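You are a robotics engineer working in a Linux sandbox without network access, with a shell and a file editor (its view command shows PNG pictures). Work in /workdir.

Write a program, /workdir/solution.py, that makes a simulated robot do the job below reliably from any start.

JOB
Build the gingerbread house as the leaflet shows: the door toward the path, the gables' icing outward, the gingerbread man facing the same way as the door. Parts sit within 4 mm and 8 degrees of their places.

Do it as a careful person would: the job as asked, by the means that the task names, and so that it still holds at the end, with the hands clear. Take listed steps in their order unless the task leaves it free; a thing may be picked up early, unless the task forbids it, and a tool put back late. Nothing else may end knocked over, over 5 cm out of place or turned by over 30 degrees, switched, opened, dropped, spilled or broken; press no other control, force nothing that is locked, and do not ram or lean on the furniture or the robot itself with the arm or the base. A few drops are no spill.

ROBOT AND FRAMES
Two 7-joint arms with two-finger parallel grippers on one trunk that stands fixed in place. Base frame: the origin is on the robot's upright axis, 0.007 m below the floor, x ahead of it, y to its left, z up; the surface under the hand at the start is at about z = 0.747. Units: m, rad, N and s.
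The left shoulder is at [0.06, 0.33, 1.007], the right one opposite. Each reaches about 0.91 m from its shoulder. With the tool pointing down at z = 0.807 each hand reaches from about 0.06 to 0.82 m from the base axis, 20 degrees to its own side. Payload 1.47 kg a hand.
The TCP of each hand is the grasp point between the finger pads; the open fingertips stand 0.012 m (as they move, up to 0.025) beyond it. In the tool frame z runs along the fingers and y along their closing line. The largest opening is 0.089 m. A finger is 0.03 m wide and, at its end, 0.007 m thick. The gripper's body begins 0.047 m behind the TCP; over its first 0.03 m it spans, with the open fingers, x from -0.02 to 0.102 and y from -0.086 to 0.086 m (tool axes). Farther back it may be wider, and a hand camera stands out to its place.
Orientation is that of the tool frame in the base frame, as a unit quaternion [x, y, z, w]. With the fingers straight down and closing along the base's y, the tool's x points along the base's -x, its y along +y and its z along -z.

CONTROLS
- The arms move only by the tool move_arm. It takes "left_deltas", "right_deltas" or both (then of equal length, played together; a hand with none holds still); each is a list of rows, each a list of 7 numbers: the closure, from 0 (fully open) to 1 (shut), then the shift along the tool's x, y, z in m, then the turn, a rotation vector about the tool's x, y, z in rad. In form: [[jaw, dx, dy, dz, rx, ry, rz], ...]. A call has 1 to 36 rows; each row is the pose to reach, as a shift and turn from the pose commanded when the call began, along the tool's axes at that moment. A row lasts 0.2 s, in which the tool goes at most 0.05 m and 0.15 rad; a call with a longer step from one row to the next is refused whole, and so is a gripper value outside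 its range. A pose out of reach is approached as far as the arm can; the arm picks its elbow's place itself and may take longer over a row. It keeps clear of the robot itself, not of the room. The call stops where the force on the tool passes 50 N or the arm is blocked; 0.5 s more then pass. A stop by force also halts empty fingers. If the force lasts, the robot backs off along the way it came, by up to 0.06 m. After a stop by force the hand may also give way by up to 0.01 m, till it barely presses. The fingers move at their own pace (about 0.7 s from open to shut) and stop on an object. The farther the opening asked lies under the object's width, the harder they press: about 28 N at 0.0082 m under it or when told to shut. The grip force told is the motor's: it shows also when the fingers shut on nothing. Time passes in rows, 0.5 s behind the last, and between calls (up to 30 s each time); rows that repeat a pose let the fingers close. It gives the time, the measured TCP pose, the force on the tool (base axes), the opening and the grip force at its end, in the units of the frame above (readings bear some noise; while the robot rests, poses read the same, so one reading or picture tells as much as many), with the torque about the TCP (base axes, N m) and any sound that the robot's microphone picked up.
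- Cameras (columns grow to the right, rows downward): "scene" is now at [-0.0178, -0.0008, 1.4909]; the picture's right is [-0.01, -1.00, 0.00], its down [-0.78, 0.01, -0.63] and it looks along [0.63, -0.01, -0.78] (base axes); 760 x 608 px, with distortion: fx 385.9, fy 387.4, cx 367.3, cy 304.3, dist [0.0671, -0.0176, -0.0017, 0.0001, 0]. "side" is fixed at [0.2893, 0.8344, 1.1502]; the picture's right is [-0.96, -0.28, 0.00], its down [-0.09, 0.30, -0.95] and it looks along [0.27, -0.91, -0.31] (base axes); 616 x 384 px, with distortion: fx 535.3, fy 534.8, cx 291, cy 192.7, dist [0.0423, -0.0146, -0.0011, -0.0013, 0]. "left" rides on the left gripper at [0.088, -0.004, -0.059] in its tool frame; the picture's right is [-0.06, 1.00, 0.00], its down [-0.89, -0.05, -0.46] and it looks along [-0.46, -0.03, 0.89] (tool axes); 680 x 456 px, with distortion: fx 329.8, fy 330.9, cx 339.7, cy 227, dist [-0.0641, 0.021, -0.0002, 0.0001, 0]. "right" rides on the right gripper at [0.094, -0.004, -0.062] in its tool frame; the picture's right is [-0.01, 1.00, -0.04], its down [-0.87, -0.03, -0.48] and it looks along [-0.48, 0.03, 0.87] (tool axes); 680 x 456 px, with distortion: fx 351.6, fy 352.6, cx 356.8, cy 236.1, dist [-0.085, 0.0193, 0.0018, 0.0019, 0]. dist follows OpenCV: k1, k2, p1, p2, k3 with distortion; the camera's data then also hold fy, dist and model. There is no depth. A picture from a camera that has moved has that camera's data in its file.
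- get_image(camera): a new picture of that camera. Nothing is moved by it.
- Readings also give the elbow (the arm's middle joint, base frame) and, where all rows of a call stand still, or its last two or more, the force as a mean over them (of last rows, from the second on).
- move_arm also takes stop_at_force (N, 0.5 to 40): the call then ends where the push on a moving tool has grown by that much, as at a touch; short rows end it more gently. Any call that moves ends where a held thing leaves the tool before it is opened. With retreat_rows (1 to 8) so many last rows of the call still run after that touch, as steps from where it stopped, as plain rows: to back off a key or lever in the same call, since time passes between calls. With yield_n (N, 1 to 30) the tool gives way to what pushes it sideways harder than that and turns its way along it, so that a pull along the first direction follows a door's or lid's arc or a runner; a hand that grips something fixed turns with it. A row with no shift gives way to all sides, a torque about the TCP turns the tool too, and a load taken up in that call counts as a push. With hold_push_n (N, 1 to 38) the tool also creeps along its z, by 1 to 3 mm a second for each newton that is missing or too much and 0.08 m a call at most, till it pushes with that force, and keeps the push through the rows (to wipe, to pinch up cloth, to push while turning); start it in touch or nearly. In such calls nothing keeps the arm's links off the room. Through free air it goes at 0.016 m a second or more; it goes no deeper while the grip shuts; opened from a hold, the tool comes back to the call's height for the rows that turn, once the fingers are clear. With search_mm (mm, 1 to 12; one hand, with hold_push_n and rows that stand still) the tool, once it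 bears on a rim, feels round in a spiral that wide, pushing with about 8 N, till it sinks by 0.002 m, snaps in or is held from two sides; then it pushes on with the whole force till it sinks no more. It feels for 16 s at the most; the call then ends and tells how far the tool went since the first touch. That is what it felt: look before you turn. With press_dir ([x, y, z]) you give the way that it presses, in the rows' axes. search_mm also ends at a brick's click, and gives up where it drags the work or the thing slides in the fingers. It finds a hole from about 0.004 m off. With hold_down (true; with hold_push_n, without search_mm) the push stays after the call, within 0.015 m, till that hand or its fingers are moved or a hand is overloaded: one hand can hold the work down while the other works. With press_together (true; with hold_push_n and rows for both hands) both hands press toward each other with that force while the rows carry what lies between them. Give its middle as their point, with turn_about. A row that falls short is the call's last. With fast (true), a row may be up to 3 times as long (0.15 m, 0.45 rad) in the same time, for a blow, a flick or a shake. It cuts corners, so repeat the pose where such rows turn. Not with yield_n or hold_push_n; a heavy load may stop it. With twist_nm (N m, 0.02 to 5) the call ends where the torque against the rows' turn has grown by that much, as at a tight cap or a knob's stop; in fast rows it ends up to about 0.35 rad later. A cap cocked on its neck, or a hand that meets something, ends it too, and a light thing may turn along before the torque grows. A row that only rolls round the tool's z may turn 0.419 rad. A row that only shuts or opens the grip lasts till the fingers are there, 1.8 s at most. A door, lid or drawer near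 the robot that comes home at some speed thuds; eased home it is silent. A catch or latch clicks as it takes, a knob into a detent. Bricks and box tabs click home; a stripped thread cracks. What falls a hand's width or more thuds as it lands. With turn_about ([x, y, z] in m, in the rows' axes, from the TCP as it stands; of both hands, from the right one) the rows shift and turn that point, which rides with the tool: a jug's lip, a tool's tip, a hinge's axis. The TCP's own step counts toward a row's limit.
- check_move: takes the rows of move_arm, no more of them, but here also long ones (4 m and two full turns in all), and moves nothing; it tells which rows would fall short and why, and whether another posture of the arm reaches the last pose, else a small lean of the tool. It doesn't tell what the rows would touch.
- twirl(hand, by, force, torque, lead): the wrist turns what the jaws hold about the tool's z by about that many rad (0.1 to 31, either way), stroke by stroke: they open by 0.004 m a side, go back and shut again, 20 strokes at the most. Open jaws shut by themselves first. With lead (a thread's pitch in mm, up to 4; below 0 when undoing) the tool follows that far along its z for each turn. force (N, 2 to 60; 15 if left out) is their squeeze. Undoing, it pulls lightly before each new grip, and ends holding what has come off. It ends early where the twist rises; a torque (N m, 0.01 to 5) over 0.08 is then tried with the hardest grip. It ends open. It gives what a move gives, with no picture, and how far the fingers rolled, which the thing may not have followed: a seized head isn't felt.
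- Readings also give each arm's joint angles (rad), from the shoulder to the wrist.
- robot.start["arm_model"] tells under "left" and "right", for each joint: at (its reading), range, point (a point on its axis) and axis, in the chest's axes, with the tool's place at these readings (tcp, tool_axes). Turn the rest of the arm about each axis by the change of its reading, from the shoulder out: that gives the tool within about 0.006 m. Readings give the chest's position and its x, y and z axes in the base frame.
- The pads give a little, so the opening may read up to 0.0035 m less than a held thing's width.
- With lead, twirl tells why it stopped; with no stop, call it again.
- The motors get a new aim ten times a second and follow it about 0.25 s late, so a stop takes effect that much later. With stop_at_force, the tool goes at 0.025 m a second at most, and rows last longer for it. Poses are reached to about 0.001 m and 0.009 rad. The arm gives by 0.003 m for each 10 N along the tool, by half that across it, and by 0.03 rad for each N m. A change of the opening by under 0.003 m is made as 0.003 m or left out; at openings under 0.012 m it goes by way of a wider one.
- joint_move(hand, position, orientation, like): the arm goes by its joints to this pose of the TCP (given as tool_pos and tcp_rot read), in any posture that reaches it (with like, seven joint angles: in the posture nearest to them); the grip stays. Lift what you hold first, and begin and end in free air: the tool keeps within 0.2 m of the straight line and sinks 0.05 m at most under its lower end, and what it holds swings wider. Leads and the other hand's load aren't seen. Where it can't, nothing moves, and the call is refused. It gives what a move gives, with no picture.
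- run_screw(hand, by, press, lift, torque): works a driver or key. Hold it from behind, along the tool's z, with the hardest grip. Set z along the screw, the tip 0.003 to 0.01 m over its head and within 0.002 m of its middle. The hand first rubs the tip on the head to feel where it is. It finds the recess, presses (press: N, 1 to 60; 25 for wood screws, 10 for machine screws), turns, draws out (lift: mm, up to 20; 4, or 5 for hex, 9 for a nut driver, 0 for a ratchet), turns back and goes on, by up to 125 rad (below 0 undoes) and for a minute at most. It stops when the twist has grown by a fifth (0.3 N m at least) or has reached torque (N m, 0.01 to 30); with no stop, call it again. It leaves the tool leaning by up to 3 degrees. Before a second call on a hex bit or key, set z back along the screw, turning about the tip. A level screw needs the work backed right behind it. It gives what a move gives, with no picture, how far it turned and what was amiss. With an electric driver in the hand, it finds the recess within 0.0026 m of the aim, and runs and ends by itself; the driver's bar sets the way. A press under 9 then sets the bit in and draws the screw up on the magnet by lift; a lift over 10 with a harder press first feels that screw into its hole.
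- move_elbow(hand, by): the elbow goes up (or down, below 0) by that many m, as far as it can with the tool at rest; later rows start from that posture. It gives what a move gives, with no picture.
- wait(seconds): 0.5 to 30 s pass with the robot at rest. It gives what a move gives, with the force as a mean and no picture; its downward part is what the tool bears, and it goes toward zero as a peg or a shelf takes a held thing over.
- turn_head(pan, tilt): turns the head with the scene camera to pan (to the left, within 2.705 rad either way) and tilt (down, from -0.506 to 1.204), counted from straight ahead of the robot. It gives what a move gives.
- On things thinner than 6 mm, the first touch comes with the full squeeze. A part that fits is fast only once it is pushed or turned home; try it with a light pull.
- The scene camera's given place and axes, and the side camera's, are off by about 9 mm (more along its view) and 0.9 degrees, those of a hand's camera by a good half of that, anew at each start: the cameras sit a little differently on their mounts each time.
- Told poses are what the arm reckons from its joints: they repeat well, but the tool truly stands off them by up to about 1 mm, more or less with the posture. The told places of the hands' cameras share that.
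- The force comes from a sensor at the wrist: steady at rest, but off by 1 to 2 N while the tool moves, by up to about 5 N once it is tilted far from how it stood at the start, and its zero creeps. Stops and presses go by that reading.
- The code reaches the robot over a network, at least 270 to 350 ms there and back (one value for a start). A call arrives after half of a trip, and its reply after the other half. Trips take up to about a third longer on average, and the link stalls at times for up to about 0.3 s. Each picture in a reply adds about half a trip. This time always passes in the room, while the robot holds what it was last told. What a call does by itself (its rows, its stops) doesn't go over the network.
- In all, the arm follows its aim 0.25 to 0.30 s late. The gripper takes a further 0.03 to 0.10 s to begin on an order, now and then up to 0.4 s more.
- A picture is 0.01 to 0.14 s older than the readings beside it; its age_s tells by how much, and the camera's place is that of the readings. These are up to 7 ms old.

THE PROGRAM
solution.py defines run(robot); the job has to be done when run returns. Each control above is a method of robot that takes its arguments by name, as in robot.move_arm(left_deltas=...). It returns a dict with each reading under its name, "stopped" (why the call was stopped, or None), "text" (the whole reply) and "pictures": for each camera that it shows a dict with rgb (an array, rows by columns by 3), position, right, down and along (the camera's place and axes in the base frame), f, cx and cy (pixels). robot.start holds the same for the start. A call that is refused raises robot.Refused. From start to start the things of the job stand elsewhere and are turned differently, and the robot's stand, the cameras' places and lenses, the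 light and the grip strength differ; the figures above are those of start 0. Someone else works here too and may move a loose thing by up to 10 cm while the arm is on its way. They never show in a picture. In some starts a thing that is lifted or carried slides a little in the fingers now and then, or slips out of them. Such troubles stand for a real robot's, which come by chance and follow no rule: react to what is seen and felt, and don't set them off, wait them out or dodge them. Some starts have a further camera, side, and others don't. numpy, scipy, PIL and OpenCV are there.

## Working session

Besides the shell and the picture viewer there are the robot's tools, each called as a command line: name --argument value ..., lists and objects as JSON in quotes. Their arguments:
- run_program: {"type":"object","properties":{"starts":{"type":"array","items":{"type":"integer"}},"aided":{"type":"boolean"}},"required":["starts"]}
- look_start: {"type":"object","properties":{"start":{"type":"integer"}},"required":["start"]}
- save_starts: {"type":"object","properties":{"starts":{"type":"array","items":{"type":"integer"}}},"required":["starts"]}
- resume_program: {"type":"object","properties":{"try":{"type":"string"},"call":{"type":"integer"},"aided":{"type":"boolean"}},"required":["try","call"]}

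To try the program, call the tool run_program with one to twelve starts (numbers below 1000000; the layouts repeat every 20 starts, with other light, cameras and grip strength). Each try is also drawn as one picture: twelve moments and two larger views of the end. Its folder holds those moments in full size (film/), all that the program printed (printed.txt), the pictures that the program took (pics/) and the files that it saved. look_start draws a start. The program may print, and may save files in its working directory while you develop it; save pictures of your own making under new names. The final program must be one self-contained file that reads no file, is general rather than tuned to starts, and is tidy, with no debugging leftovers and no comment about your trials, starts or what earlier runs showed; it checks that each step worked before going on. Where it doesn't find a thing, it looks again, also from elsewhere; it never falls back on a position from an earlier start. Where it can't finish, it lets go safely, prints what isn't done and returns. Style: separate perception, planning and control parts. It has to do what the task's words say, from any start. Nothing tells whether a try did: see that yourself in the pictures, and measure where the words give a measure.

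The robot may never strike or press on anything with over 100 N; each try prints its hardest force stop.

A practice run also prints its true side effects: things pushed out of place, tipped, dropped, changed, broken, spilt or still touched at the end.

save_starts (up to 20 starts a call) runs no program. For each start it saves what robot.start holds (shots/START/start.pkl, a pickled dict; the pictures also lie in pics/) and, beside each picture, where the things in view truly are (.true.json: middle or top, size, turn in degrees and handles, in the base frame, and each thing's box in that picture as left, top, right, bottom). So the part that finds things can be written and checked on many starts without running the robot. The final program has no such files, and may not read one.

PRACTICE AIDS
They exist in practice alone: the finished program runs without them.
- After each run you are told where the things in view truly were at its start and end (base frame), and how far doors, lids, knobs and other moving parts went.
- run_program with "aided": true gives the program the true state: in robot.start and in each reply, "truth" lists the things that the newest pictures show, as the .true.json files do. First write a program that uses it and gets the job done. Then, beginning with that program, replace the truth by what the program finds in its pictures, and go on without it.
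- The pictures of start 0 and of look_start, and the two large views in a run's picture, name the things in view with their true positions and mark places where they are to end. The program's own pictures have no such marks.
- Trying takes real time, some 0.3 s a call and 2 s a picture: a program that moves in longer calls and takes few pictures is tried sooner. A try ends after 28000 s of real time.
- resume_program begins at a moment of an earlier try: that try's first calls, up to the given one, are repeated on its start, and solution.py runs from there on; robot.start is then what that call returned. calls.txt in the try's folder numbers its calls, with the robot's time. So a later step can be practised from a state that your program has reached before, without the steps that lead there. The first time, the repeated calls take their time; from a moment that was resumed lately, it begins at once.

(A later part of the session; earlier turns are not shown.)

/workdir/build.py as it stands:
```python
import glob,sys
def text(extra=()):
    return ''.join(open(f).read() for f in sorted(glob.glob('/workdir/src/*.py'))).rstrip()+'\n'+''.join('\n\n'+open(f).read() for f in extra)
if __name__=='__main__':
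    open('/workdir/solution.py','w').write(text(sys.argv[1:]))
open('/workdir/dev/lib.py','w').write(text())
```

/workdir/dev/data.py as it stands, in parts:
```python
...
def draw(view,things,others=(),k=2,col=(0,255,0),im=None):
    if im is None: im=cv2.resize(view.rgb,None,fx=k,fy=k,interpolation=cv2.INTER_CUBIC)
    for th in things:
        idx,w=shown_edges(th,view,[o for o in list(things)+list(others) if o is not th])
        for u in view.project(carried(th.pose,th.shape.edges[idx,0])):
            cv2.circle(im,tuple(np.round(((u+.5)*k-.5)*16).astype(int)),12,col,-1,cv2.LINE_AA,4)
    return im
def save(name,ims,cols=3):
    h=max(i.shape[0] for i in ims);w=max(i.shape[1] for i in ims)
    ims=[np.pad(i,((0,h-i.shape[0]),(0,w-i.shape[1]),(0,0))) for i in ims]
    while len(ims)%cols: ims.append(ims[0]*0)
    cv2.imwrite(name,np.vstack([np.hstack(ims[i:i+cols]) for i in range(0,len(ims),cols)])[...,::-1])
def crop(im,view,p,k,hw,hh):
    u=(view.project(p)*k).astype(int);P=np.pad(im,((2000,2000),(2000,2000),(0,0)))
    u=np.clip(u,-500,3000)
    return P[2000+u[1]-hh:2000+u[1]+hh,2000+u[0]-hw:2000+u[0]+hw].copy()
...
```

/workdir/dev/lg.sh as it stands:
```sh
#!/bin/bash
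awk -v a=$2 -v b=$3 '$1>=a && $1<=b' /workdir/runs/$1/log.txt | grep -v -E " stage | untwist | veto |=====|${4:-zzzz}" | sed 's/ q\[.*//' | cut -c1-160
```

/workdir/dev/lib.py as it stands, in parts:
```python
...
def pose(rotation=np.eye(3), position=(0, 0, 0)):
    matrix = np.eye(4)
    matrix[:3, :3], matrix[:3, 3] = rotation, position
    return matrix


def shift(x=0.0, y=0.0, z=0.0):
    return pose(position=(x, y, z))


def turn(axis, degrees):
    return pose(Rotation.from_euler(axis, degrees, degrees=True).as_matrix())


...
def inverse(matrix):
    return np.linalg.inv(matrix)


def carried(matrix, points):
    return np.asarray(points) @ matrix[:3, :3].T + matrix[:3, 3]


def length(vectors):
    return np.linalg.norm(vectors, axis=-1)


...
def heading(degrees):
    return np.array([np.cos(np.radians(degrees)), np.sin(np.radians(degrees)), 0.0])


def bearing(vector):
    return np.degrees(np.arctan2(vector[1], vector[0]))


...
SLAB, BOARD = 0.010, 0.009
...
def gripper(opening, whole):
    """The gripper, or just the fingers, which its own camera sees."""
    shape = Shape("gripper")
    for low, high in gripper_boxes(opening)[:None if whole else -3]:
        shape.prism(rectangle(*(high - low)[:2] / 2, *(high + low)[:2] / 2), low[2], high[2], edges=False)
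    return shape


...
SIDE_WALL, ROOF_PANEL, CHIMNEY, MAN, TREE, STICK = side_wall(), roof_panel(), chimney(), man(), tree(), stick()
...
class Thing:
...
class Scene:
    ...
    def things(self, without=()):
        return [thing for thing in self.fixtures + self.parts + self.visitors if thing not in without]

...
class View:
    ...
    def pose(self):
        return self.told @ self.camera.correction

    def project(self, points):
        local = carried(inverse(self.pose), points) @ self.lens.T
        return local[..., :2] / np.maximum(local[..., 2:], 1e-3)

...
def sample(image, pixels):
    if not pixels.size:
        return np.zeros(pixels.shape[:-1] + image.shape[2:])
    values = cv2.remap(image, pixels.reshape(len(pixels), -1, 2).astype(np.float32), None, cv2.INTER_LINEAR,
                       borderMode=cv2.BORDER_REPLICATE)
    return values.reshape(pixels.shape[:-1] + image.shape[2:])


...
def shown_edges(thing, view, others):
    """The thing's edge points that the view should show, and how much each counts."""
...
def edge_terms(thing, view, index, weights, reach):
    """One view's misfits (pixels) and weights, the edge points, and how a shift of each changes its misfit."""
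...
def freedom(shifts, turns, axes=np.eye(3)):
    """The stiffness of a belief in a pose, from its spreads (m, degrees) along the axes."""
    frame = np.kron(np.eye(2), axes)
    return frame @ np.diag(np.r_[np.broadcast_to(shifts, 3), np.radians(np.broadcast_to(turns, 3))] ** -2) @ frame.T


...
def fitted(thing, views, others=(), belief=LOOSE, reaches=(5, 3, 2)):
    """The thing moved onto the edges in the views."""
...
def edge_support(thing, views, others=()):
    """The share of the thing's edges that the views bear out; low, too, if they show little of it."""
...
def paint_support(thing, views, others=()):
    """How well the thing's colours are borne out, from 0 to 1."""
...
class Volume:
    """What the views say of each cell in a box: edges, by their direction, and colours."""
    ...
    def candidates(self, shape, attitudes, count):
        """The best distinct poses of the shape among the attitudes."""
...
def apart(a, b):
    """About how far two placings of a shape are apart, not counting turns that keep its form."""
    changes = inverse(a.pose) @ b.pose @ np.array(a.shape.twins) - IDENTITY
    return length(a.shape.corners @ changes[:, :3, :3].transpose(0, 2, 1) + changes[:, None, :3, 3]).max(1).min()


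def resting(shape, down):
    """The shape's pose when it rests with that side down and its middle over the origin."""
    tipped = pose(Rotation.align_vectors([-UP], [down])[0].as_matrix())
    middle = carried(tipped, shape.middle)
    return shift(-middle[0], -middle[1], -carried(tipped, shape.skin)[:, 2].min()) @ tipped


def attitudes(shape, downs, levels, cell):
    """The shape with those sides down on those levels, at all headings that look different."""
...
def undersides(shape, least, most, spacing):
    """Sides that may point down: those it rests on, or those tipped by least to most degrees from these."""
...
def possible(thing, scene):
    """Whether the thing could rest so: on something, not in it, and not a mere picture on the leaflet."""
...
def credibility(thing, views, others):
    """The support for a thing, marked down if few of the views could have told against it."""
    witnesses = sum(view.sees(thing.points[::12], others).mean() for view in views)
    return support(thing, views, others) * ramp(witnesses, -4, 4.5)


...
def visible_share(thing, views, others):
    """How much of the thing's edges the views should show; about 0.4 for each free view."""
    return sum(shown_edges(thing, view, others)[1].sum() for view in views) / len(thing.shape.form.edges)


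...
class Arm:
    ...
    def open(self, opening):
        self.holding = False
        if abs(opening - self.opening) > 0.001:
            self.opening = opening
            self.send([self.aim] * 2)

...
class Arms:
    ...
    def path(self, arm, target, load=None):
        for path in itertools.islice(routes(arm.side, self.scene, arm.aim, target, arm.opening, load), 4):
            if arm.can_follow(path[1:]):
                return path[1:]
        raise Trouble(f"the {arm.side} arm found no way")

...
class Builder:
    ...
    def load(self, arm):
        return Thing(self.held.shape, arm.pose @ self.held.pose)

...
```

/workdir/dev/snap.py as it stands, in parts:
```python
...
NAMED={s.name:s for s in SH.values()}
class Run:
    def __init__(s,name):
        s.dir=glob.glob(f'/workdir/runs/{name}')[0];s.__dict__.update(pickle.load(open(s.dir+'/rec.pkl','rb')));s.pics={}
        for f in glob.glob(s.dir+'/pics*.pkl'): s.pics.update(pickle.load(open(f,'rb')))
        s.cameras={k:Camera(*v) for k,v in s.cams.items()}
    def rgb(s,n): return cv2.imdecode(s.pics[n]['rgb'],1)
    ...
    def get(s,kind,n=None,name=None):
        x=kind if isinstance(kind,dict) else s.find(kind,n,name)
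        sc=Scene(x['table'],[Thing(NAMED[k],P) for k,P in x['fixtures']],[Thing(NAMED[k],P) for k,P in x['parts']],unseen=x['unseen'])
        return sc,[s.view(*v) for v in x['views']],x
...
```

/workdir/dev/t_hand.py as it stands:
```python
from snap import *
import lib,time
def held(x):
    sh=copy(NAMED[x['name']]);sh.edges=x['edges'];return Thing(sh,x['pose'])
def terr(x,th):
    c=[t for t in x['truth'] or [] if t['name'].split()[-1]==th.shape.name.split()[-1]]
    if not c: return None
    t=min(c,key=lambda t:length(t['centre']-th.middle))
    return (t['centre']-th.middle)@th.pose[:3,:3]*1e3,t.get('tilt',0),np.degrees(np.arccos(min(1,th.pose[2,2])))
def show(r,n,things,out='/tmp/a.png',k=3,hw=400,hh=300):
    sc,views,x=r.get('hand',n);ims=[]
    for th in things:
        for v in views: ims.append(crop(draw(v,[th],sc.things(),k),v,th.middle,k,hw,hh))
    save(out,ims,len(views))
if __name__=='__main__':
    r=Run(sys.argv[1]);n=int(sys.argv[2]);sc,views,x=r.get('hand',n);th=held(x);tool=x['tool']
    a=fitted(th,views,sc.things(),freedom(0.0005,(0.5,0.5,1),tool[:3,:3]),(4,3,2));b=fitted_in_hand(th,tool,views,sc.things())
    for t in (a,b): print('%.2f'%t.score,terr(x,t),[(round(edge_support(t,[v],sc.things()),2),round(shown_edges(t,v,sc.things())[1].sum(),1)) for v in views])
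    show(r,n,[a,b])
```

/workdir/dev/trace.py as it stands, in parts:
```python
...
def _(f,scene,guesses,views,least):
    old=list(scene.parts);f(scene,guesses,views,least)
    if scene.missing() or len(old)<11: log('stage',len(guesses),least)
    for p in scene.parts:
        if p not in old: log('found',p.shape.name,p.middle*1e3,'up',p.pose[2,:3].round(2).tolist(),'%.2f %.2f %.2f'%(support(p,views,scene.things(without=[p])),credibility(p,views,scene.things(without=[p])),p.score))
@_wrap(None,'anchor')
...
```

```bash
cd /workdir && ls runs | tail -10; dev/lg.sh 032_start50 480 640 | head -80; cat dev/data.py
```

```text
031_start22
031_start24
032_start20
032_start23
032_start26
032_start29
032_start38
032_start45
032_start48
032_start50
481 1018 carry ok [683.5 -59.7 913.9]
485 1022 base True sh 0.23 1.19 [ 2.4 -1.3 -0. ][-0. 0. -0.]
485 1022 anchor [ 1.5 0.7 -0.9][ 0. -0. -0.1] slant 45
485 1022 hand 2 1.11 [0.1 0. 0.9][-0.1 0.9 0. ] T-me [-1.6 0.1 -0.4] tilt 35/35.8
489 1028 base True sh 0.22 1.19 [-0.1 0. -0. ][-0. 0. 0.]
489 1028 anchor [ 1.4 0.7 -0.8][ 0. -0. -0.1] slant 45
489 1028 hand 2 1.02 [0. 0. 0.2][ 0.2 -0.1 0. ] T-me [-1.3 0.8 -0.2] tilt 34/34.7
491 1037 lower -0.5 err [ 0.9 0.5 -0.1][-0. -0.2 0.1]
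499 1049 base True sh 0.56 1.15 [-0. -0.3 -0. ][-0. 0. -0.]
499 1049 refit roof panel 2 1.00 [ 2.7 0.6 -2. ][ 0. 0.2 -0.2] T-me [-0.8 0.2 2. ] tilt 35/35.2
499 1049 refit door gable 2 0.70 [-0.1 0. 0.1][-0. -0.1 0.1] T-me [-0.7 0.6 0.6] tilt 0/0.2
499 1049 refit window gable 2 0.59 [0.3 0.2 0. ][-0.1 0. -0.1] T-me [ 0.9 -0.7 1.2] tilt 0/0.2
499 1049 refit side wall 2 0.85 [ 0.1 -0. 0.1][-0. -0.1 0.2] T-me [0.5 0.7 1.6] tilt 0/0.2
499 1049 refit roof panel 2 1.01 [0.5 0.1 0.7][-0. 0.1 -0. ] T-me [-1.3 -0.6 1.6] tilt 35/35.8
500 1049 plan right chimney w32 pen0.0 cost 0.7 tilt 15>15 from [ 573.2 -412.8 772.9] 4s
504 1057 refit chimney 1 0.96 [ 0.4 -0.4 0. ][0.1 0. 0.4] T-me [0.7 0.1 1.1] tilt 0/1.0
506 1060 refit chimney 1 0.97 [ 0.1 -0. -0. ][ 0.1 -0. 0.1] T-me [0.7 0.1 1.1] tilt 0/1.0
508 1065 close True 0.0319 14.0
511 1072 !! stopped in row 7 (right hand): the held thing left the tool; the commanded pose is now the measured one []
511 1072 TROUBLE the part slipped out of the fingers
538 1109 fixture roof board 8 0.91 [-0.4 0.5 0.1][ 0. -0. 0.1]
538 1109 refit peppermint stick 8 0.89 [0.2 0.6 0.5][ 0.2 -0. -0. ] T-me [ 1.1 -0.6 1.2] tilt 0/0.1
538 1109 refit peppermint stick 8 0.04 [ 0. -0.3 0.1][-0.1 0. 0. ] T-me [68.3 23.9 2. ] tilt 0/0.7
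538 1109 scan [ 586.2 -351. 745.2] 8 lost ['peppermint stick']
538 1109 found chimney [ 615.7 -387. 765.9] up [-0.01, -1.0, -0.0] 0.74 0.74 0.00
566 1188 fixture roof board 8 0.94 [ 0.1 -0.5 -0.3][-0. -0. -0.1]
566 1188 refit peppermint stick 8 0.95 [-0.2 -0.2 -0.3][-0.1 -0.1 0. ] T-me [ 1.4 -0.4 1.4] tilt 0/0.2
566 1188 refit chimney 8 0.75 [0.2 0. 0.3][-0.1 -0.3 -0.3] T-me [-0.4 -1.2 -0.1] tilt 89/90.1
566 1188 scan [ 620. -330. 745.2] 8 lost []
590 1239 fixture roof board 8 0.92 [0.2 0.8 0.4][ 0. -0. -0.]
590 1239 refit peppermint stick 8 0.74 [ 0.7 -0.1 0.5][-0.1 0.1 0. ] T-me [ 0.7 -0.3 1. ] tilt 0/0.1
590 1239 refit chimney 8 0.68 [-0.2 -0.1 0.1][-0.1 0.1 -0.1] T-me [-0.2 -1.1 -0.2] tilt 89/90.2
590 1239 scan [ 626.1 -310.7 752.3] 8 lost []
618 1291 fixture rack board 8 1.25 [ 0.3 -0.1 -0.1][0. 0. 0.1]
618 1291 refit tree 8 1.22 [-0.2 -0.2 0.3][-0.1 0. -0.1] T-me [ 0.1 -0.9 0.3] tilt 0/0.4
618 1291 refit gingerbread man 8 1.09 [-0.1 -0.3 0.1][0. 0. 0.1] T-me [ 0.7 -0.2 0.2] tilt 0/0.1
618 1291 scan [532.7 223.3 753.3] 8 lost []
import pickle,glob,sys,json
sys.path.insert(0,'/workdir/dev')
import numpy as np,cv2
RUN={n:(f'016_start{n}' if n in(2,4,7) else f'017_start{n}' if n<12 else f'018_start{n}') for n in range(20)}
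def load(n):
    d=pickle.load(open(f'/workdir/runs/{RUN[n]}/shots.pkl','rb'))
    for s in d['shots']: s['pic']['rgb']=cv2.imdecode(s['pic']['rgb'],1)
    d['start']=pickle.load(open(f'/workdir/shots/{n}/start.pkl','rb'))
    return d
from lib import *
SH={'house base':BASE,'gingerbread board':RACK_BOARD,'roof board':ROOF_BOARD,'gingerbread leaflet':LEAFLET,'door gable':DOOR_GABLE,'window gable':WINDOW_GABLE,'side wall':SIDE_WALL,'roof panel':ROOF_PANEL,'gingerbread chimney':CHIMNEY,'gingerbread tree':TREE,'gingerbread man':MAN,'peppermint stick':STICK}
def thing_of(t):
    sh=SH[t['name']];z=t['foot_top_z'][0]+{BASE:SLAB,RACK_BOARD:BOARD,ROOF_BOARD:BOARD}.get(sh,0)
    th=Thing(sh,shift(*t['centre'][:2],z)@turn('z',t['yaw']));th.t=t
    return th
def truths(lists):
    out={}
    for l in lists:
        for t in l or []:
            if t['name'] in SH: out[(t['name'],round(t['centre'][0],2),round(t['centre'][1],2))]=t
    return [thing_of(t) for t in out.values()]
def get(n):
    d=load(n);cams={k:Camera() for k in('left','right','scene')};V={}
    for s in d['shots']:
        hand=Thing(gripper(round(s["width"],3),False),s['tool']) if s['tool'] is not None else None
        v=View(s['pic'],cams[s['cam']],hand);v.cam=s['cam'];V.setdefault(s['tag'],[]).append(v)
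    T=truths([s['truth'] for s in d['shots']]+[json.load(open(f))['things'] for f in glob.glob(f'/workdir/shots/{n}/pics/*.true.json')])
    return V,cams,T
def draw(view,things,others=(),k=2,col=(0,255,0),im=None):
    if im is None: im=cv2.resize(view.rgb,None,fx=k,fy=k,interpolation=cv2.INTER_CUBIC)
    for th in things:
        idx,w=shown_edges(th,view,[o for o in list(things)+list(others) if o is not th])
        for u in view.project(carried(th.pose,th.shape.edges[idx,0])):
            cv2.circle(im,tuple(np.round(((u+.5)*k-.5)*16).astype(int)),12,col,-1,cv2.LINE_AA,4)
    return im
def save(name,ims,cols=3):
    h=max(i.shape[0] for i in ims);w=max(i.shape[1] for i in ims)
    ims=[np.pad(i,((0,h-i.shape[0]),(0,w-i.shape[1]),(0,0))) for i in ims]
    while len(ims)%cols: ims.append(ims[0]*0)
    cv2.imwrite(name,np.vstack([np.hstack(ims[i:i+cols]) for i in range(0,len(ims),cols)])[...,::-1])
def crop(im,view,p,k,hw,hh):
    u=(view.project(p)*k).astype(int);P=np.pad(im,((2000,2000),(2000,2000),(0,0)))
    u=np.clip(u,-500,3000)
    return P[2000+u[1]-hh:2000+u[1]+hh,2000+u[0]-hw:2000+u[0]+hw].copy()
np.set_printoptions(precision=2,suppress=True,linewidth=200)
def getc(n):
    V,cams,T=get(n);B,c=pickle.load(open('/workdir/dev/cal.pkl','rb'))[n]
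    for k in c: cams[k].correction=c[k]
    for t in T:
        if t.shape is BASE: t.pose=B
    return V,cams,T
def one(T,sh): return next((t for t in T if t.shape is sh),None)
```

```bash
cd /workdir && python3 build.py >/dev/null; cd dev && cat > /tmp/t1.py <<'E'
import sys;sys.path.insert(0,'/workdir/dev')
from snap import *
r=Run('032_start50')
for n,name,kw,rep in r.rec:
    if 511<=n<=570 and rep.get('truth'):
        print(n,[(np.round(t['centre'],3).tolist(),t.get('tilt'),t.get('yaw')) for t in rep['truth'] if 'stick' in t['name']])
sc,views,x=r.get('scan',538)
print(x['corners'])
P=np.array([.691,-.464,.751])
save('/tmp/a.png',[crop(draw(v,sc.things(),k=2),v,P,2,220,170) for v in views],4)
E
python3 /tmp/t1.py
```

```text
511 [([0.691, -0.463, 0.751], 90, 59.0), ([0.693, -0.359, 0.781], 0, 48.0)]
512 [([0.691, -0.464, 0.751], 90, 59.0), ([0.693, -0.359, 0.781], 0, 48.0)]
513 [([0.691, -0.464, 0.751], 90, 59.0), ([0.693, -0.359, 0.781], 0, 48.0)]
514 [([0.691, -0.464, 0.751], 90, 59.0), ([0.693, -0.359, 0.781], 0, 48.0)]
515 [([0.691, -0.464, 0.751], 90, 59.0), ([0.693, -0.359, 0.781], 0, 48.0)]
516 [([0.691, -0.464, 0.751], 90, 59.0), ([0.693, -0.359, 0.781], 0, 48.0)]
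517 [([0.691, -0.464, 0.751], 90, 59.0), ([0.693, -0.359, 0.781], 0, 48.0)]
518 [([0.691, -0.464, 0.751], 90, 59.0), ([0.693, -0.359, 0.781], 0, 48.0)]
519 [([0.691, -0.464, 0.751], 90, 59.0), ([0.693, -0.359, 0.781], 0, 48.0)]
520 [([0.691, -0.464, 0.751], 90, 59.0), ([0.693, -0.359, 0.781], 0, 48.0)]
521 [([0.691, -0.464, 0.751], 90, 59.0), ([0.693, -0.359, 0.781], 0, 48.0)]
522 [([0.691, -0.464, 0.751], 90, 59.0), ([0.693, -0.359, 0.781], 0, 48.0)]
523 [([0.691, -0.464, 0.751], 90, 59.0), ([0.693, -0.359, 0.781], 0, 48.0)]
524 [([0.691, -0.464, 0.751], 90, 59.0), ([0.693, -0.359, 0.781], 0, 48.0)]
525 [([0.691, -0.464, 0.751], 90, 59.0), ([0.693, -0.359, 0.781], 0, 48.0)]
526 [([0.691, -0.464, 0.751], 90, 59.0), ([0.693, -0.359, 0.781], 0, 48.0)]
527 [([0.691, -0.464, 0.751], 90, 59.0), ([0.693, -0.359, 0.781], 0, 48.0)]
528 [([0.691, -0.464, 0.751], 90, 59.0), ([0.693, -0.359, 0.781], 0, 48.0)]
529 [([0.691, -0.464, 0.751], 90, 59.0), ([0.693, -0.359, 0.781], 0, 48.0)]
530 [([0.691, -0.464, 0.751], 90, 59.0), ([0.693, -0.359, 0.781], 0, 48.0)]
531 [([0.691, -0.464, 0.751], 90, 59.0), ([0.693, -0.359, 0.781], 0, 48.0)]
532 [([0.691, -0.464, 0.751], 90, 59.0), ([0.693, -0.359, 0.781], 0, 48.0)]
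533 [([0.691, -0.464, 0.751], 90, 59.0), ([0.693, -0.359, 0.781], 0, 48.0)]
534 [([0.691, -0.464, 0.751], 90, 59.0), ([0.693, -0.359, 0.781], 0, 48.0)]
535 [([0.691, -0.464, 0.751], 90, 59.0), ([0.693, -0.359, 0.781], 0, 48.0)]
536 [([0.691, -0.464, 0.751], 90, 59.0), ([0.693, -0.359, 0.781], 0, 48.0)]
537 [([0.691, -0.464, 0.751], 90, 59.0), ([0.693, -0.359, 0.781], 0, 48.0)]
538 [([0.691, -0.464, 0.751], 90, 59.0), ([0.693, -0.359, 0.781], 0, 48.0)]
539 [([0.691, -0.464, 0.751], 90, 59.0), ([0.693, -0.359, 0.781], 0, 48.0)]
540 [([0.691, -0.464, 0.751], 90, 59.0), ([0.693, -0.359, 0.781], 0, 48.0)]
541 [([0.691, -0.464, 0.751], 90, 59.0), ([0.693, -0.359, 0.781], 0, 48.0)]
542 [([0.691, -0.464, 0.751], 90, 59.0), ([0.693, -0.359, 0.781], 0, 48.0)]
543 [([0.691, -0.464, 0.751], 90, 59.0), ([0.693, -0.359, 0.781], 0, 48.0)]
544 [([0.691, -0.464, 0.751], 90, 59.0), ([0.693, -0.359, 0.781], 0, 48.0)]
545 [([0.691, -0.464, 0.751], 90, 59.0), ([0.693, -0.359, 0.781], 0, 48.0)]
546 [([0.691, -0.464, 0.751], 90, 59.0), ([0.693, -0.359, 0.781], 0, 48.0)]
547 [([0.691, -0.464, 0.751], 90, 59.0), ([0.693, -0.359, 0.781], 0, 48.0)]
548 [([0.691, -0.464, 0.751], 90, 59.0), ([0.693, -0.359, 0.781], 0, 48.0)]
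549 [([0.691, -0.464, 0.751], 90, 59.0), ([0.693, -0.359, 0.781], 0, 48.0)]
550 [([0.691, -0.464, 0.751], 90, 59.0), ([0.693, -0.359, 0.781], 0, 48.0)]
551 [([0.691, -0.464, 0.751], 90, 59.0), ([0.693, -0.359, 0.781], 0, 48.0)]
552 [([0.691, -0.464, 0.751], 90, 59.0), ([0.693, -0.359, 0.781], 0, 48.0)]
553 [([0.691, -0.464, 0.751], 90, 59.0), ([0.693, -0.359, 0.781], 0, 48.0)]
554 [([0.691, -0.464, 0.751], 90, 59.0), ([0.693, -0.359, 0.781], 0, 48.0)]
555 [([0.691, -0.464, 0.751], 90, 59.0), ([0.693, -0.359, 0.781], 0, 48.0)]
556 [([0.691, -0.464, 0.751], 90, 59.0), ([0.693, -0.359, 0.781], 0, 48.0)]
557 [([0.691, -0.464, 0.751], 90, 59.0), ([0.693, -0.359, 0.781], 0, 48.0)]
558 [([0.691, -0.464, 0.751], 90, 59.0), ([0.693, -0.359, 0.781], 0, 48.0)]
559 [([0.691, -0.464, 0.751], 90, 59.0), ([0.693, -0.359, 0.781], 0, 48.0)]
560 [([0.691, -0.464, 0.751], 90, 59.0), ([0.693, -0.359, 0.781], 0, 48.0)]
561 [([0.691, -0.464, 0.751], 90, 59.0), ([0.693, -0.359, 0.781], 0, 48.0)]
562 [([0.691, -0.464, 0.751], 90, 59.0), ([0.693, -0.359, 0.781], 0, 48.0)]
563 [([0.691, -0.464, 0.751], 90, 59.0), ([0.693, -0.359, 0.781], 0, 48.0)]
564 [([0.691, -0.464, 0.751], 90, 59.0), ([0.693, -0.359, 0.781], 0, 48.0)]
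565 [([0.691, -0.464, 0.751], 90, 59.0), ([0.693, -0.359, 0.781], 0, 48.0)]
566 [([0.691, -0.464, 0.751], 90, 59.0), ([0.693, -0.359, 0.781], 0, 48.0)]
567 [([0.691, -0.464, 0.751], 90, 59.0), ([0.693, -0.359, 0.781], 0, 48.0)]
568 [([0.691, -0.464, 0.751], 90, 59.0), ([0.693, -0.359, 0.781], 0, 48.0)]
569 [([0.691, -0.464, 0.751], 90, 59.0), ([0.693, -0.359, 0.781], 0, 48.0)]
570 [([0.691, -0.464, 0.751], 90, 59.0), ([0.693, -0.359, 0.781], 0, 48.0)]
[[ 0.37 -0.22]
 [ 0.45 -0.57]
 [ 0.8  -0.48]
 [ 0.72 -0.13]]
```

View /tmp/a.png

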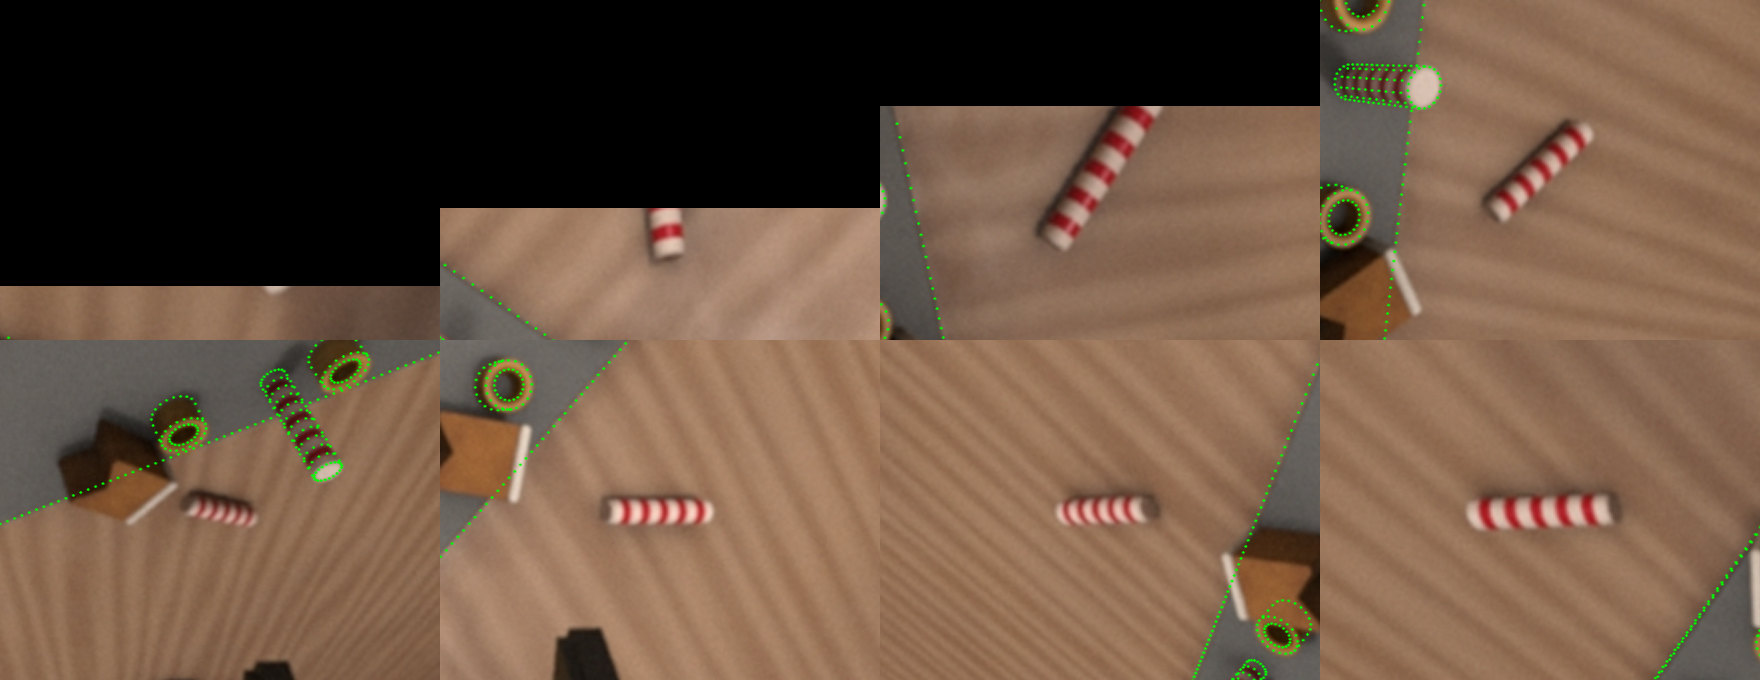

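```bash
cd /workdir/dev && cat > /tmp/t1.py <<'E'
import sys;sys.path.insert(0,'/workdir/dev')
from snap import *
r=Run('032_start50')
sc,views,x=r.get('scan',538)
P=np.array([.691,-.464,.751])
best=max((fitted(Thing(STICK,shift(.691,-.464,sc.table)@turn('z',y)@resting(STICK,(1,0,0))),views,sc.things(),reaches=(8,5,3,2)) for y in range(0,180,10)),key=score_of)
print(best.score,best.middle,bearing(best.pose[:3,2]),edge_support(best,views,sc.things()),paint_support(best,views,sc.things()),credibility(best,views,sc.things()),possible(best,sc))
corners=x['corners']
vol=Volume(views,np.r_[corners.min(0),sc.table],np.r_[corners.max(0),sc.table+.135],.0025,sc.things())
downs=undersides(STICK,0,1,14);print(downs)
atts=list(attitudes(STICK,downs,(sc.table,sc.table+BOARD),.0025));print(len(atts))
c=vol.candidates(STICK,atts,16)
for t in c:
    f=fitted(t,views,sc.things(),reaches=(8,5,3));print(t.middle*1e3,t.pose[:3,2],'%.2f %.2f'%(t.score,f.score))
save('/tmp/a.png',[crop(draw(v,[best],k=4),v,P,4,220,170) for v in views[2:]],3)
E
python3 /tmp/t1.py
```

```text
0.48878654421602663 [ 0.69 -0.46  0.75] 148.91013827845754 0.3044713901530737 0.4088111308414951 0.48878654421602663 True
[array([ 0.,  0., -1.]), array([1., 0., 0.])]
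42
[ 691.2  -463.41  751.18] [-0.89  0.45  0.  ] 0.26 0.43
[ 681.2  -458.41  751.18] [-0.89  0.45  0.  ] 0.21 0.31
[ 691.2  -358.41  781.68] [0. 0. 1.] 0.18 0.89
[ 673.7  -453.41  751.18] [-0.89  0.45  0.  ] 0.18 0.22
[ 643.7  -145.91  751.18] [0.95 0.31 0.  ] 0.18 0.14
[ 651.2  -145.91  751.18] [0.99 0.16 0.  ] 0.18 0.15
[ 633.7  -148.41  751.18] [0.95 0.31 0.  ] 0.18 0.07
[ 606.2  -155.91  751.18] [0.99 0.16 0.  ] 0.17 0.15
[ 716.2  -165.91  772.68] [0. 0. 1.] 0.17 0.13
[ 628.7  -155.91  760.18] [0.99 0.16 0.  ] 0.17 0.28
[ 648.7  -150.91  760.18] [0.99 0.16 0.  ] 0.17 0.32
[ 663.7  -448.41  751.18] [-0.89  0.45  0.  ] 0.17 0.16
[ 671.2  -173.41  772.68] [0. 0. 1.] 0.16 0.09
[ 616.2  -153.41  751.18] [0.95 0.31 0.  ] 0.16 0.08
[ 666.2  -445.91  751.18] [-0.81  0.59  0.  ] 0.16 0.13
[ 658.7  -175.91  772.68] [0. 0. 1.] 0.16 0.09
```

View /tmp/a.png

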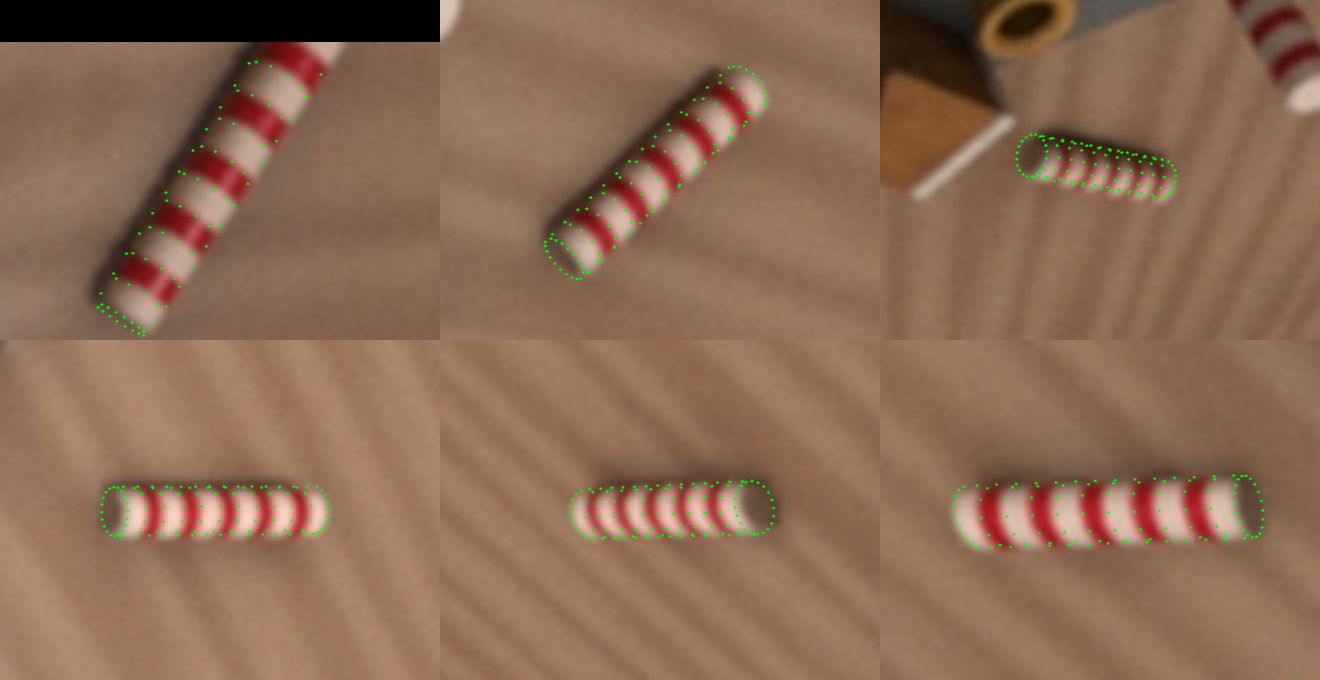

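```bash
cd /workdir/dev && cat > /tmp/t1.py <<'E'
import sys;sys.path.insert(0,'/workdir/dev')
from snap import *
import matplotlib
r=Run('032_start50')
sc,views,x=r.get('scan',538)
best=max((fitted(Thing(STICK,shift(.691,-.464,sc.table)@turn('z',y)@resting(STICK,(1,0,0))),views,sc.things(),reaches=(8,5,3,2)) for y in range(0,180,10)),key=score_of)
rows=[]
for v in views[2:]:
    eye=carried(inverse(best.pose),v.pose[:3,3]);a=bearing(eye)
    z=np.arange(-.005,.060,.0001)
    pts=np.array([[(*(.006*heading(a+d))[:2],h) for h in z] for d in np.linspace(-80,80,100)])
    rows.append(sample(v.rgb,v.project(carried(best.pose,pts))))
    g=rows[-1][40:60,:,1].mean(0);d=np.gradient(cv2.GaussianBlur(g[None],(0,0),5)[0]);k=[i for i in range(1,len(z)-1) if abs(d[i])>.25*abs(d).max() and abs(d[i])>=abs(d[i-1]) and abs(d[i])>abs(d[i+1])]
    print((z[k]*1e3).round(1))
    idx,w=shown_edges(best,v,sc.things());m,t,_,_=edge_terms(best,v,idx,w,4.)
    e=STICK.edges[idx];lng=abs(e[:,1,2])>.9;end=~lng&((e[:,0,2]<1e-4)|(e[:,0,2]>.0549));st=~lng&~end
    print('   ',[(n,round(w[s].sum(),1),round(t[s].sum()/w[s].sum(),2),round(np.median(abs(m[s])),2)) for n,s in(('long',lng),('end',end),('stripe',st))])
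save('/tmp/a.png',rows,2)
E
python3 /tmp/t1.py; sed -n 1,60p opt_outline.py
```

```text
from t_hand import *
import os
which=sys.argv[1]
def mk_man(p):
    a,b,c,d,e,f,g,h,i=p
    return plate('m',mirrored([(0,.022),(.003,0),(a,0),(b,.004),(c,.011),(d,.035),(e,f),(g,.041),(e,h),(.008,i),*arc(0.0105,0,0.0575,-45,90,8)]),.48)
def mk_tree(p):
    a,b,c,d,e,f,g,h,i,j=p
    return plate('t',mirrored([(a,0),(b,.006),(b,c),(d,c),(e,f),(g,f),(h,i),(j,i),(0,.074)]),.38,'green')
name,mk,p={'man':('gingerbread man',mk_man,[.013,.014,.0141,.0105,.021,.036,.024,.046,.048]),'tree':('tree',mk_tree,[.0135,.0142,.018,.027,.013,.037,.020,.008,.055,.013])}[which]
S=[]
for d in sorted(glob.glob('/workdir/runs/030*')+glob.glob('/workdir/runs/027*')):
    r=Run(os.path.basename(d));seen=set()
    for x in r.snaps:
        if x['kind'] in('hand','refit') and x['name']==name and len(x['views'])==2 and x['kind'] not in seen:
            seen.add(x['kind']);sc,views,x=r.get(x);S.append([x['pose'],views,[t for t in sc.things() if t.shape.name!=name and length(t.middle-x['pose'][:3,3])<.2]])
    del r
def ev(p,upd=False):
    sh=mk(p);tot=0
    for s in S:
        t=fitted(Thing(sh,s[0]),s[1],s[2],freedom(.0007,.5),(4,2));tot+=t.score
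    return tot/len(S)
best=ev(p);print(len(S),best)
for step in(.0006,.0003):
    for k in range(len(p)):
        for sg in(-1,1):
            ok=False
            while 1:
                q=list(p);q[k]+=sg*step;v=ev(q)
                if v<=best+.001: break
                best,p,ok=v,q,True
            if ok: break
    print(step,best,np.round(p,4).tolist(),flush=True)Traceback (most recent call last):
  File "/tmp/t1.py", line 3, in <module>
    import matplotlib
ModuleNotFoundError: No module named 'matplotlib'
```

```bash
cd /workdir/dev && sed -i '/matplotlib/d' /tmp/t1.py && python3 /tmp/t1.py
```

```text
[ 5.4  9.5 15.2 19.5 25.1 29.5 35.1 39.4 45.  49.4 54.4]
    [('long', np.float64(24.1), np.float64(0.19), np.float64(1.43)), ('end', np.float64(7.9), np.float64(0.21), np.float64(0.96)), ('stripe', np.float64(18.1), np.float64(0.33), np.float64(0.38))]
[ 0.4  5.3  9.2 15.3 19.2 25.2 29.3 35.3 39.3 45.3 49.3 55.3]
    [('long', np.float64(22.9), np.float64(0.13), np.float64(1.82)), ('end', np.float64(15.0), np.float64(0.4), np.float64(0.48)), ('stripe', np.float64(23.4), np.float64(0.4), np.float64(0.3))]
[-0.4  5.   9.1 14.6 19.4 24.8 29.3 34.9 39.3 45.  49.4 55.7]
    [('long', np.float64(12.9), np.float64(0.1), np.float64(1.59)), ('end', np.float64(19.4), np.float64(0.19), np.float64(1.09)), ('stripe', np.float64(30.7), np.float64(0.11), np.float64(2.08))]
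[ 0.8  5.6  9.7 15.7 19.7 25.7 29.6 35.8 39.9 46.  49.9 56.2]
    [('long', np.float64(19.0), np.float64(0.15), np.float64(1.16)), ('end', np.float64(17.0), np.float64(0.38), np.float64(0.99)), ('stripe', np.float64(26.3), np.float64(0.55), np.float64(0.35))]
[ 0.9  6.1  9.9 15.9 20.  25.8 29.9 36.1 39.9 46.2 50.1 57.1]
    [('long', np.float64(12.5), np.float64(0.13), np.float64(1.54)), ('end', np.float64(20.0), np.float64(0.22), np.float64(1.72)), ('stripe', np.float64(31.0), np.float64(0.51), np.float64(0.24))]
[-0.1  4.8  8.9 14.7 18.9 24.9 29.1 34.8 39.  44.9 49.2 55.2]
    [('long', np.float64(21.6), np.float64(0.22), np.float64(1.39)), ('end', np.float64(15.8), np.float64(0.6), np.float64(0.35)), ('stripe', np.float64(24.4), np.float64(0.43), np.float64(0.55))]
```

View /tmp/a.png

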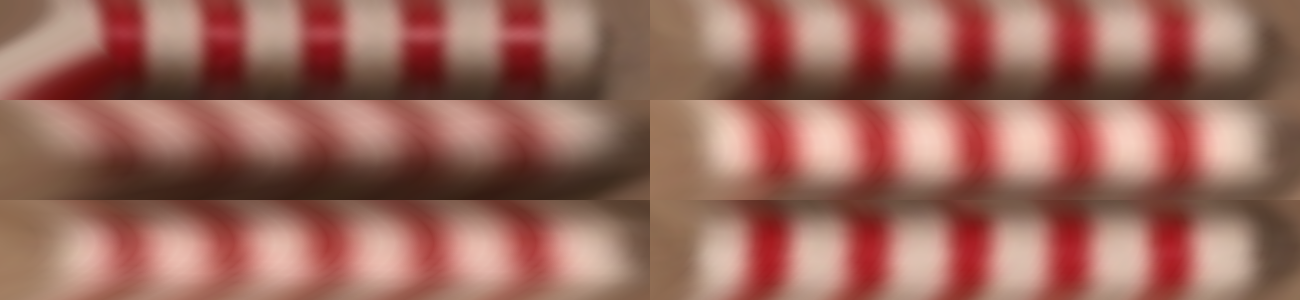

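```bash
cd /workdir/dev && cat > crops.py <<'E'
from snap import *
import os
def cropped(v,th,m=25):
    u=v.project(carried(th.pose,th.shape.corners));lo=np.clip(u.min(0)-m,0,np.array(v.size)-2).astype(int);hi=np.clip(u.max(0)+m,lo+2,v.size).astype(int)
    w=copy(v);w.rgb=v.rgb[lo[1]:hi[1],lo[0]:hi[0]].copy();w.slopes=v.slopes[lo[1]:hi[1],lo[0]:hi[0]].copy();w.size=tuple(hi-lo);w.lens=v.lens.copy();w.lens[:2,2]-=lo
    return w
def pack(v,r):
    w=copy(v);w.hand=(round(r.pics[v.n]['width'],3),v.hand.pose);w.visitor=v.visitor.pose if v.visitor else None;return w
def dataset(name):
    S=pickle.load(open('/tmp/crops_%s.pkl'%name.replace(' ','_'),'rb'))
    for s in S:
        for v in s['views']:
            v.hand=Thing(gripper(v.hand[0],False),v.hand[1]);v.visitor=None if v.visitor is None else Thing(gripper(s['width'],True),v.visitor)
        s['others']=[Thing(NAMED[k],P) for k,P in s['others']]
    return S
if __name__=='__main__':
    D={}
    for d in sorted(glob.glob('/workdir/runs/03[0-9]*')):
        if not os.path.exists(d+'/rec.pkl'): continue
        r=Run(os.path.basename(d));seen=[]
        for x in r.snaps:
            if x['kind'] not in('hand','refit') or len(x['views'])<2: continue
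            th=Thing(NAMED[x['name']],x['pose'])
            if any(k==(x['kind'],len(x['views'])>2) and t.shape is th.shape and apart(t,th)<.04 for k,t in seen): continue
            tr=[t for t in x['truth'] or [] if t['name'].split()[-1]==x['name'].split()[-1] and length(t['centre']-th.middle)<.005]
            if not tr: continue
            seen.append(((x['kind'],len(x['views'])>2),th));sc,views,x=r.get(x)
            D.setdefault(x['name'],[]).append(dict(run=os.path.basename(d),n=x['n'],kind=x['kind'],pose=x['pose'],width=round(r.pics[views[0].n]['width'],3),views=[pack(cropped(v,th),r) for v in views],
              others=[(t.shape.name,t.pose) for t in sc.things() if not(t.shape is th.shape and apart(t,th)<.005) and length(t.middle-th.middle)<.2]))
        del r
    for k,S in D.items(): print(k,len(S));pickle.dump(S,open('/tmp/crops_%s.pkl'%k.replace(' ','_'),'wb'))
E
time python3 crops.py; ls -la /tmp/crops*; df -h /tmp | tail -1
```

```text
door gable 72
window gable 75
side wall 217
roof panel 128
tree 83
chimney 62
gingerbread man 87
peppermint stick 138
-rw-r--r-- 1 agent agent 107521303 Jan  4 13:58 /tmp/crops_chimney.pkl
-rw-r--r-- 1 agent agent 279269237 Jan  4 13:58 /tmp/crops_door_gable.pkl
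-rw-r--r-- 1 agent agent 125059704 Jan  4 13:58 /tmp/crops_gingerbread_man.pkl
-rw-r--r-- 1 agent agent 122979689 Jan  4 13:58 /tmp/crops_peppermint_stick.pkl
-rw-r--r-- 1 agent agent 688365016 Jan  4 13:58 /tmp/crops_roof_panel.pkl
-rw-r--r-- 1 agent agent 375180424 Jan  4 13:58 /tmp/crops_side_wall.pkl
-rw-r--r-- 1 agent agent 141585510 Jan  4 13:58 /tmp/crops_tree.pkl
-rw-r--r-- 1 agent agent 290232924 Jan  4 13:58 /tmp/crops_window_gable.pkl
/dev/vda        252G   11G   71G  14% /
real	1m52.197s
user	1m58.084s
sys	0m4.053s
```

```bash
cd /workdir/dev && cat > t_crops.py <<'E'
from crops import *
for name in sys.argv[1:]:
    S=dataset(name);R=[]
    for s in S:
        t=fitted(Thing(NAMED[name],s['pose']),s['views'],s['others'],freedom(.002,2),(6,4,2))
        R.append((t.score,edge_support(t,s['views'],s['others'])/t.shape.clarity,paint_support(t,s['views'],s['others']),visible_share(t,s['views'],s['others']),s['run'],s['n'],s['kind'],len(s['views']),t.pose[2,2]))
    R.sort();print(name,len(R),'pct',np.percentile([r[0] for r in R],[0,5,10,25,50,90]))
    for r in R[:7]: print('   %.2f edge %.2f paint %.2f share %.2f %s %d %s %d up %.2f'%r)
E
python3 t_crops.py chimney 'peppermint stick' tree 'gingerbread man' & python3 t_crops.py 'roof panel' 'side wall' 'door gable' 'window gable' > /tmp/o2; wait; cat /tmp/o2
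```

```text
chimney 62 pct [0.35 0.51 0.64 0.75 0.81 0.98]
   0.35 edge 0.35 paint 0.68 share 0.51 031_start18 439 hand 2 up 1.00
   0.40 edge 0.62 paint 0.31 share 0.58 032_start20 523 hand 2 up 1.00
   0.48 edge 0.62 paint 0.41 share 0.57 032_start23 513 hand 2 up 1.00
   0.51 edge 0.68 paint 0.39 share 0.55 032_start29 590 hand 2 up 1.00
   0.54 edge 0.54 paint 0.80 share 1.99 032_start45 689 refit 8 up 1.00
   0.62 edge 0.62 paint 0.83 share 2.18 032_start48 616 refit 8 up 1.00
   0.64 edge 0.71 paint 0.52 share 0.50 031_start24 593 hand 2 up 1.00
peppermint stick 138 pct [0.51 0.56 0.62 0.75 0.97 1.15]
   0.51 edge 0.86 paint 0.26 share 0.19 032_start29 911 hand 2 up 1.00
   0.51 edge 0.78 paint 0.31 share 0.16 030_start31 488 hand 2 up 1.00
   0.51 edge 0.77 paint 0.32 share 0.18 030_start36 419 hand 2 up 1.00
   0.52 edge 0.79 paint 0.32 share 0.19 030_start36 452 hand 2 up 1.00
   0.55 edge 0.75 paint 0.38 share 0.21 032_start20 714 refit 2 up 1.00
   0.55 edge 0.76 paint 0.37 share 0.18 030_start39 435 hand 2 up 1.00
   0.56 edge 0.85 paint 0.31 share 0.16 031_start18 741 hand 2 up 1.00
tree 83 pct [0.84 0.92 0.95 1.06 1.17 1.33]
   0.84 edge 0.84 paint 0.89 share 2.17 032_start45 689 refit 8 up 1.00
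   0.90 edge 0.90 paint 0.85 share 1.72 032_start26 793 refit 8 up 1.00
   0.91 edge 0.91 paint 0.80 share 0.47 032_start26 681 refit 2 up 1.00
   0.91 edge 0.91 paint 0.85 share 0.28 032_start48 767 hand 2 up -0.03
   0.91 edge 0.91 paint 0.78 share 2.02 032_start38 1057 refit 8 up 1.00
   0.93 edge 0.93 paint 0.82 share 0.60 030_start39 450 refit 2 up 1.00
   0.93 edge 0.93 paint 0.77 share 0.52 031_start1 662 refit 2 up 0.97
gingerbread man 87 pct [0.62 0.74 0.77 0.86 0.95 1.05]
   0.62 edge 0.62 paint 0.94 share 0.22 031_start1 703 hand 2 up 1.00
   0.69 edge 0.69 paint 0.89 share 0.29 030_start37 336 hand 2 up 1.00
   0.70 edge 0.70 paint 0.90 share 0.28 030_start37 326 hand 2 up 1.00
   0.74 edge 0.74 paint 0.94 share 0.28 032_start45 605 hand 2 up 1.00
   0.74 edge 0.74 paint 0.97 share 0.55 032_start45 558 refit 2 up 1.00
   0.74 edge 0.74 paint 0.97 share 1.26 032_start38 410 refit 8 up 1.00
   0.74 edge 0.74 paint 0.86 share 0.38 031_start24 621 hand 2 up 1.00
roof panel 128 pct [0.49 0.59 0.61 0.8  0.93 1.14]
   0.49 edge 0.49 paint 0.86 share 0.84 030_start31 288 refit 2 up 0.83
   0.53 edge 0.53 paint 0.84 share 0.83 030_start36 255 refit 2 up 0.84
   0.56 edge 0.56 paint 0.88 share 0.84 030_start25 299 refit 2 up 0.85
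   0.58 edge 0.58 paint 0.82 share 0.84 030_start27 288 refit 2 up 0.85
   0.58 edge 0.58 paint 0.84 share 0.66 032_start38 554 hand 2 up 0.83
   0.58 edge 0.58 paint 0.84 share 0.76 030_start33 290 refit 2 up 0.85
   0.59 edge 0.59 paint 0.83 share 0.83 032_start29 571 refit 2 up 0.82
side wall 217 pct [0.55 0.71 0.76 0.83 0.92 1.14]
   0.55 edge 0.55 paint 0.88 share 0.60 032_start38 362 hand 2 up 1.00
   0.60 edge 0.60 paint 0.75 share 0.64 030_start25 236 hand 2 up 1.00
   0.62 edge 0.62 paint 0.80 share 0.30 030_start39 505 refit 8 up 1.00
   0.63 edge 0.63 paint 0.89 share 0.37 030_start39 218 hand 2 up 1.00
   0.64 edge 0.64 paint 0.95 share 3.14 032_start48 202 refit 8 up 1.00
   0.64 edge 0.64 paint 0.77 share 0.37 032_start26 190 hand 2 up 1.00
   0.66 edge 0.66 paint 0.92 share 4.31 032_start38 410 refit 8 up 1.00
door gable 72 pct [0.8  0.91 0.94 0.99 1.11 1.31]
   0.80 edge 0.80 paint 0.89 share 0.70 030_start25 327 refit 8 up 1.00
   0.88 edge 0.88 paint 0.93 share 0.63 030_start36 495 refit 8 up 1.00
   0.89 edge 0.89 paint 0.94 share 0.64 030_start30 569 refit 8 up 1.00
   0.90 edge 0.90 paint 0.93 share 0.67 030_start25 109 hand 2 up 1.00
   0.92 edge 0.92 paint 0.87 share 0.64 030_start39 505 refit 8 up 1.00
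   0.93 edge 0.93 paint 0.95 share 1.40 030_start34 287 refit 8 up 1.00
   0.94 edge 0.94 paint 0.93 share 1.81 032_start38 203 refit 8 up 1.00
window gable 75 pct [0.76 0.84 0.86 0.93 1.06 1.26]
   0.76 edge 0.76 paint 0.92 share 0.44 030_start36 495 refit 8 up 1.00
   0.78 edge 0.78 paint 0.87 share 0.67 030_start25 327 refit 8 up 1.00
   0.79 edge 0.79 paint 0.91 share 0.36 030_start30 569 refit 8 up 1.00
   0.80 edge 0.80 paint 0.84 share 0.54 030_start31 314 refit 8 up 1.00
   0.86 edge 0.86 paint 0.97 share 0.46 031_start24 884 refit 8 up 1.00
   0.86 edge 0.86 paint 0.93 share 0.64 030_start37 543 refit 8 up 1.00
   0.86 edge 0.86 paint 0.98 share 0.56 032_start38 283 hand 2 up 1.00
```

```bash
cd /workdir/dev && cat > v_crops.py <<'E'
from crops import *
def sheet(S,shape,count=12,size=420,cols=4,out='/tmp/a.png',seed=0,overlay=True):
    ims=[];rng=np.random.default_rng(seed);C=[]
    for s in S:
        t=fitted(Thing(shape,s['pose']),s['views'],s['others'],freedom(.002,2),(6,4,2))
        C+=[(t,s,v) for v in s['views'] if visible_share(t,[v],s['others'])>.22 and length(v.pose[:3,3]-t.middle)<.24]
    for k in rng.permutation(len(C))[:count]:
        t,s,v=C[k];z=size/max(v.size);ims.append(draw(v,[t] if overlay else [],s['others'],k=z))
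    save(out,ims,cols)
if __name__=='__main__': sheet(dataset(sys.argv[1]),NAMED[sys.argv[1]])
E
python3 v_crops.py chimney
```

```text
(no output)
```

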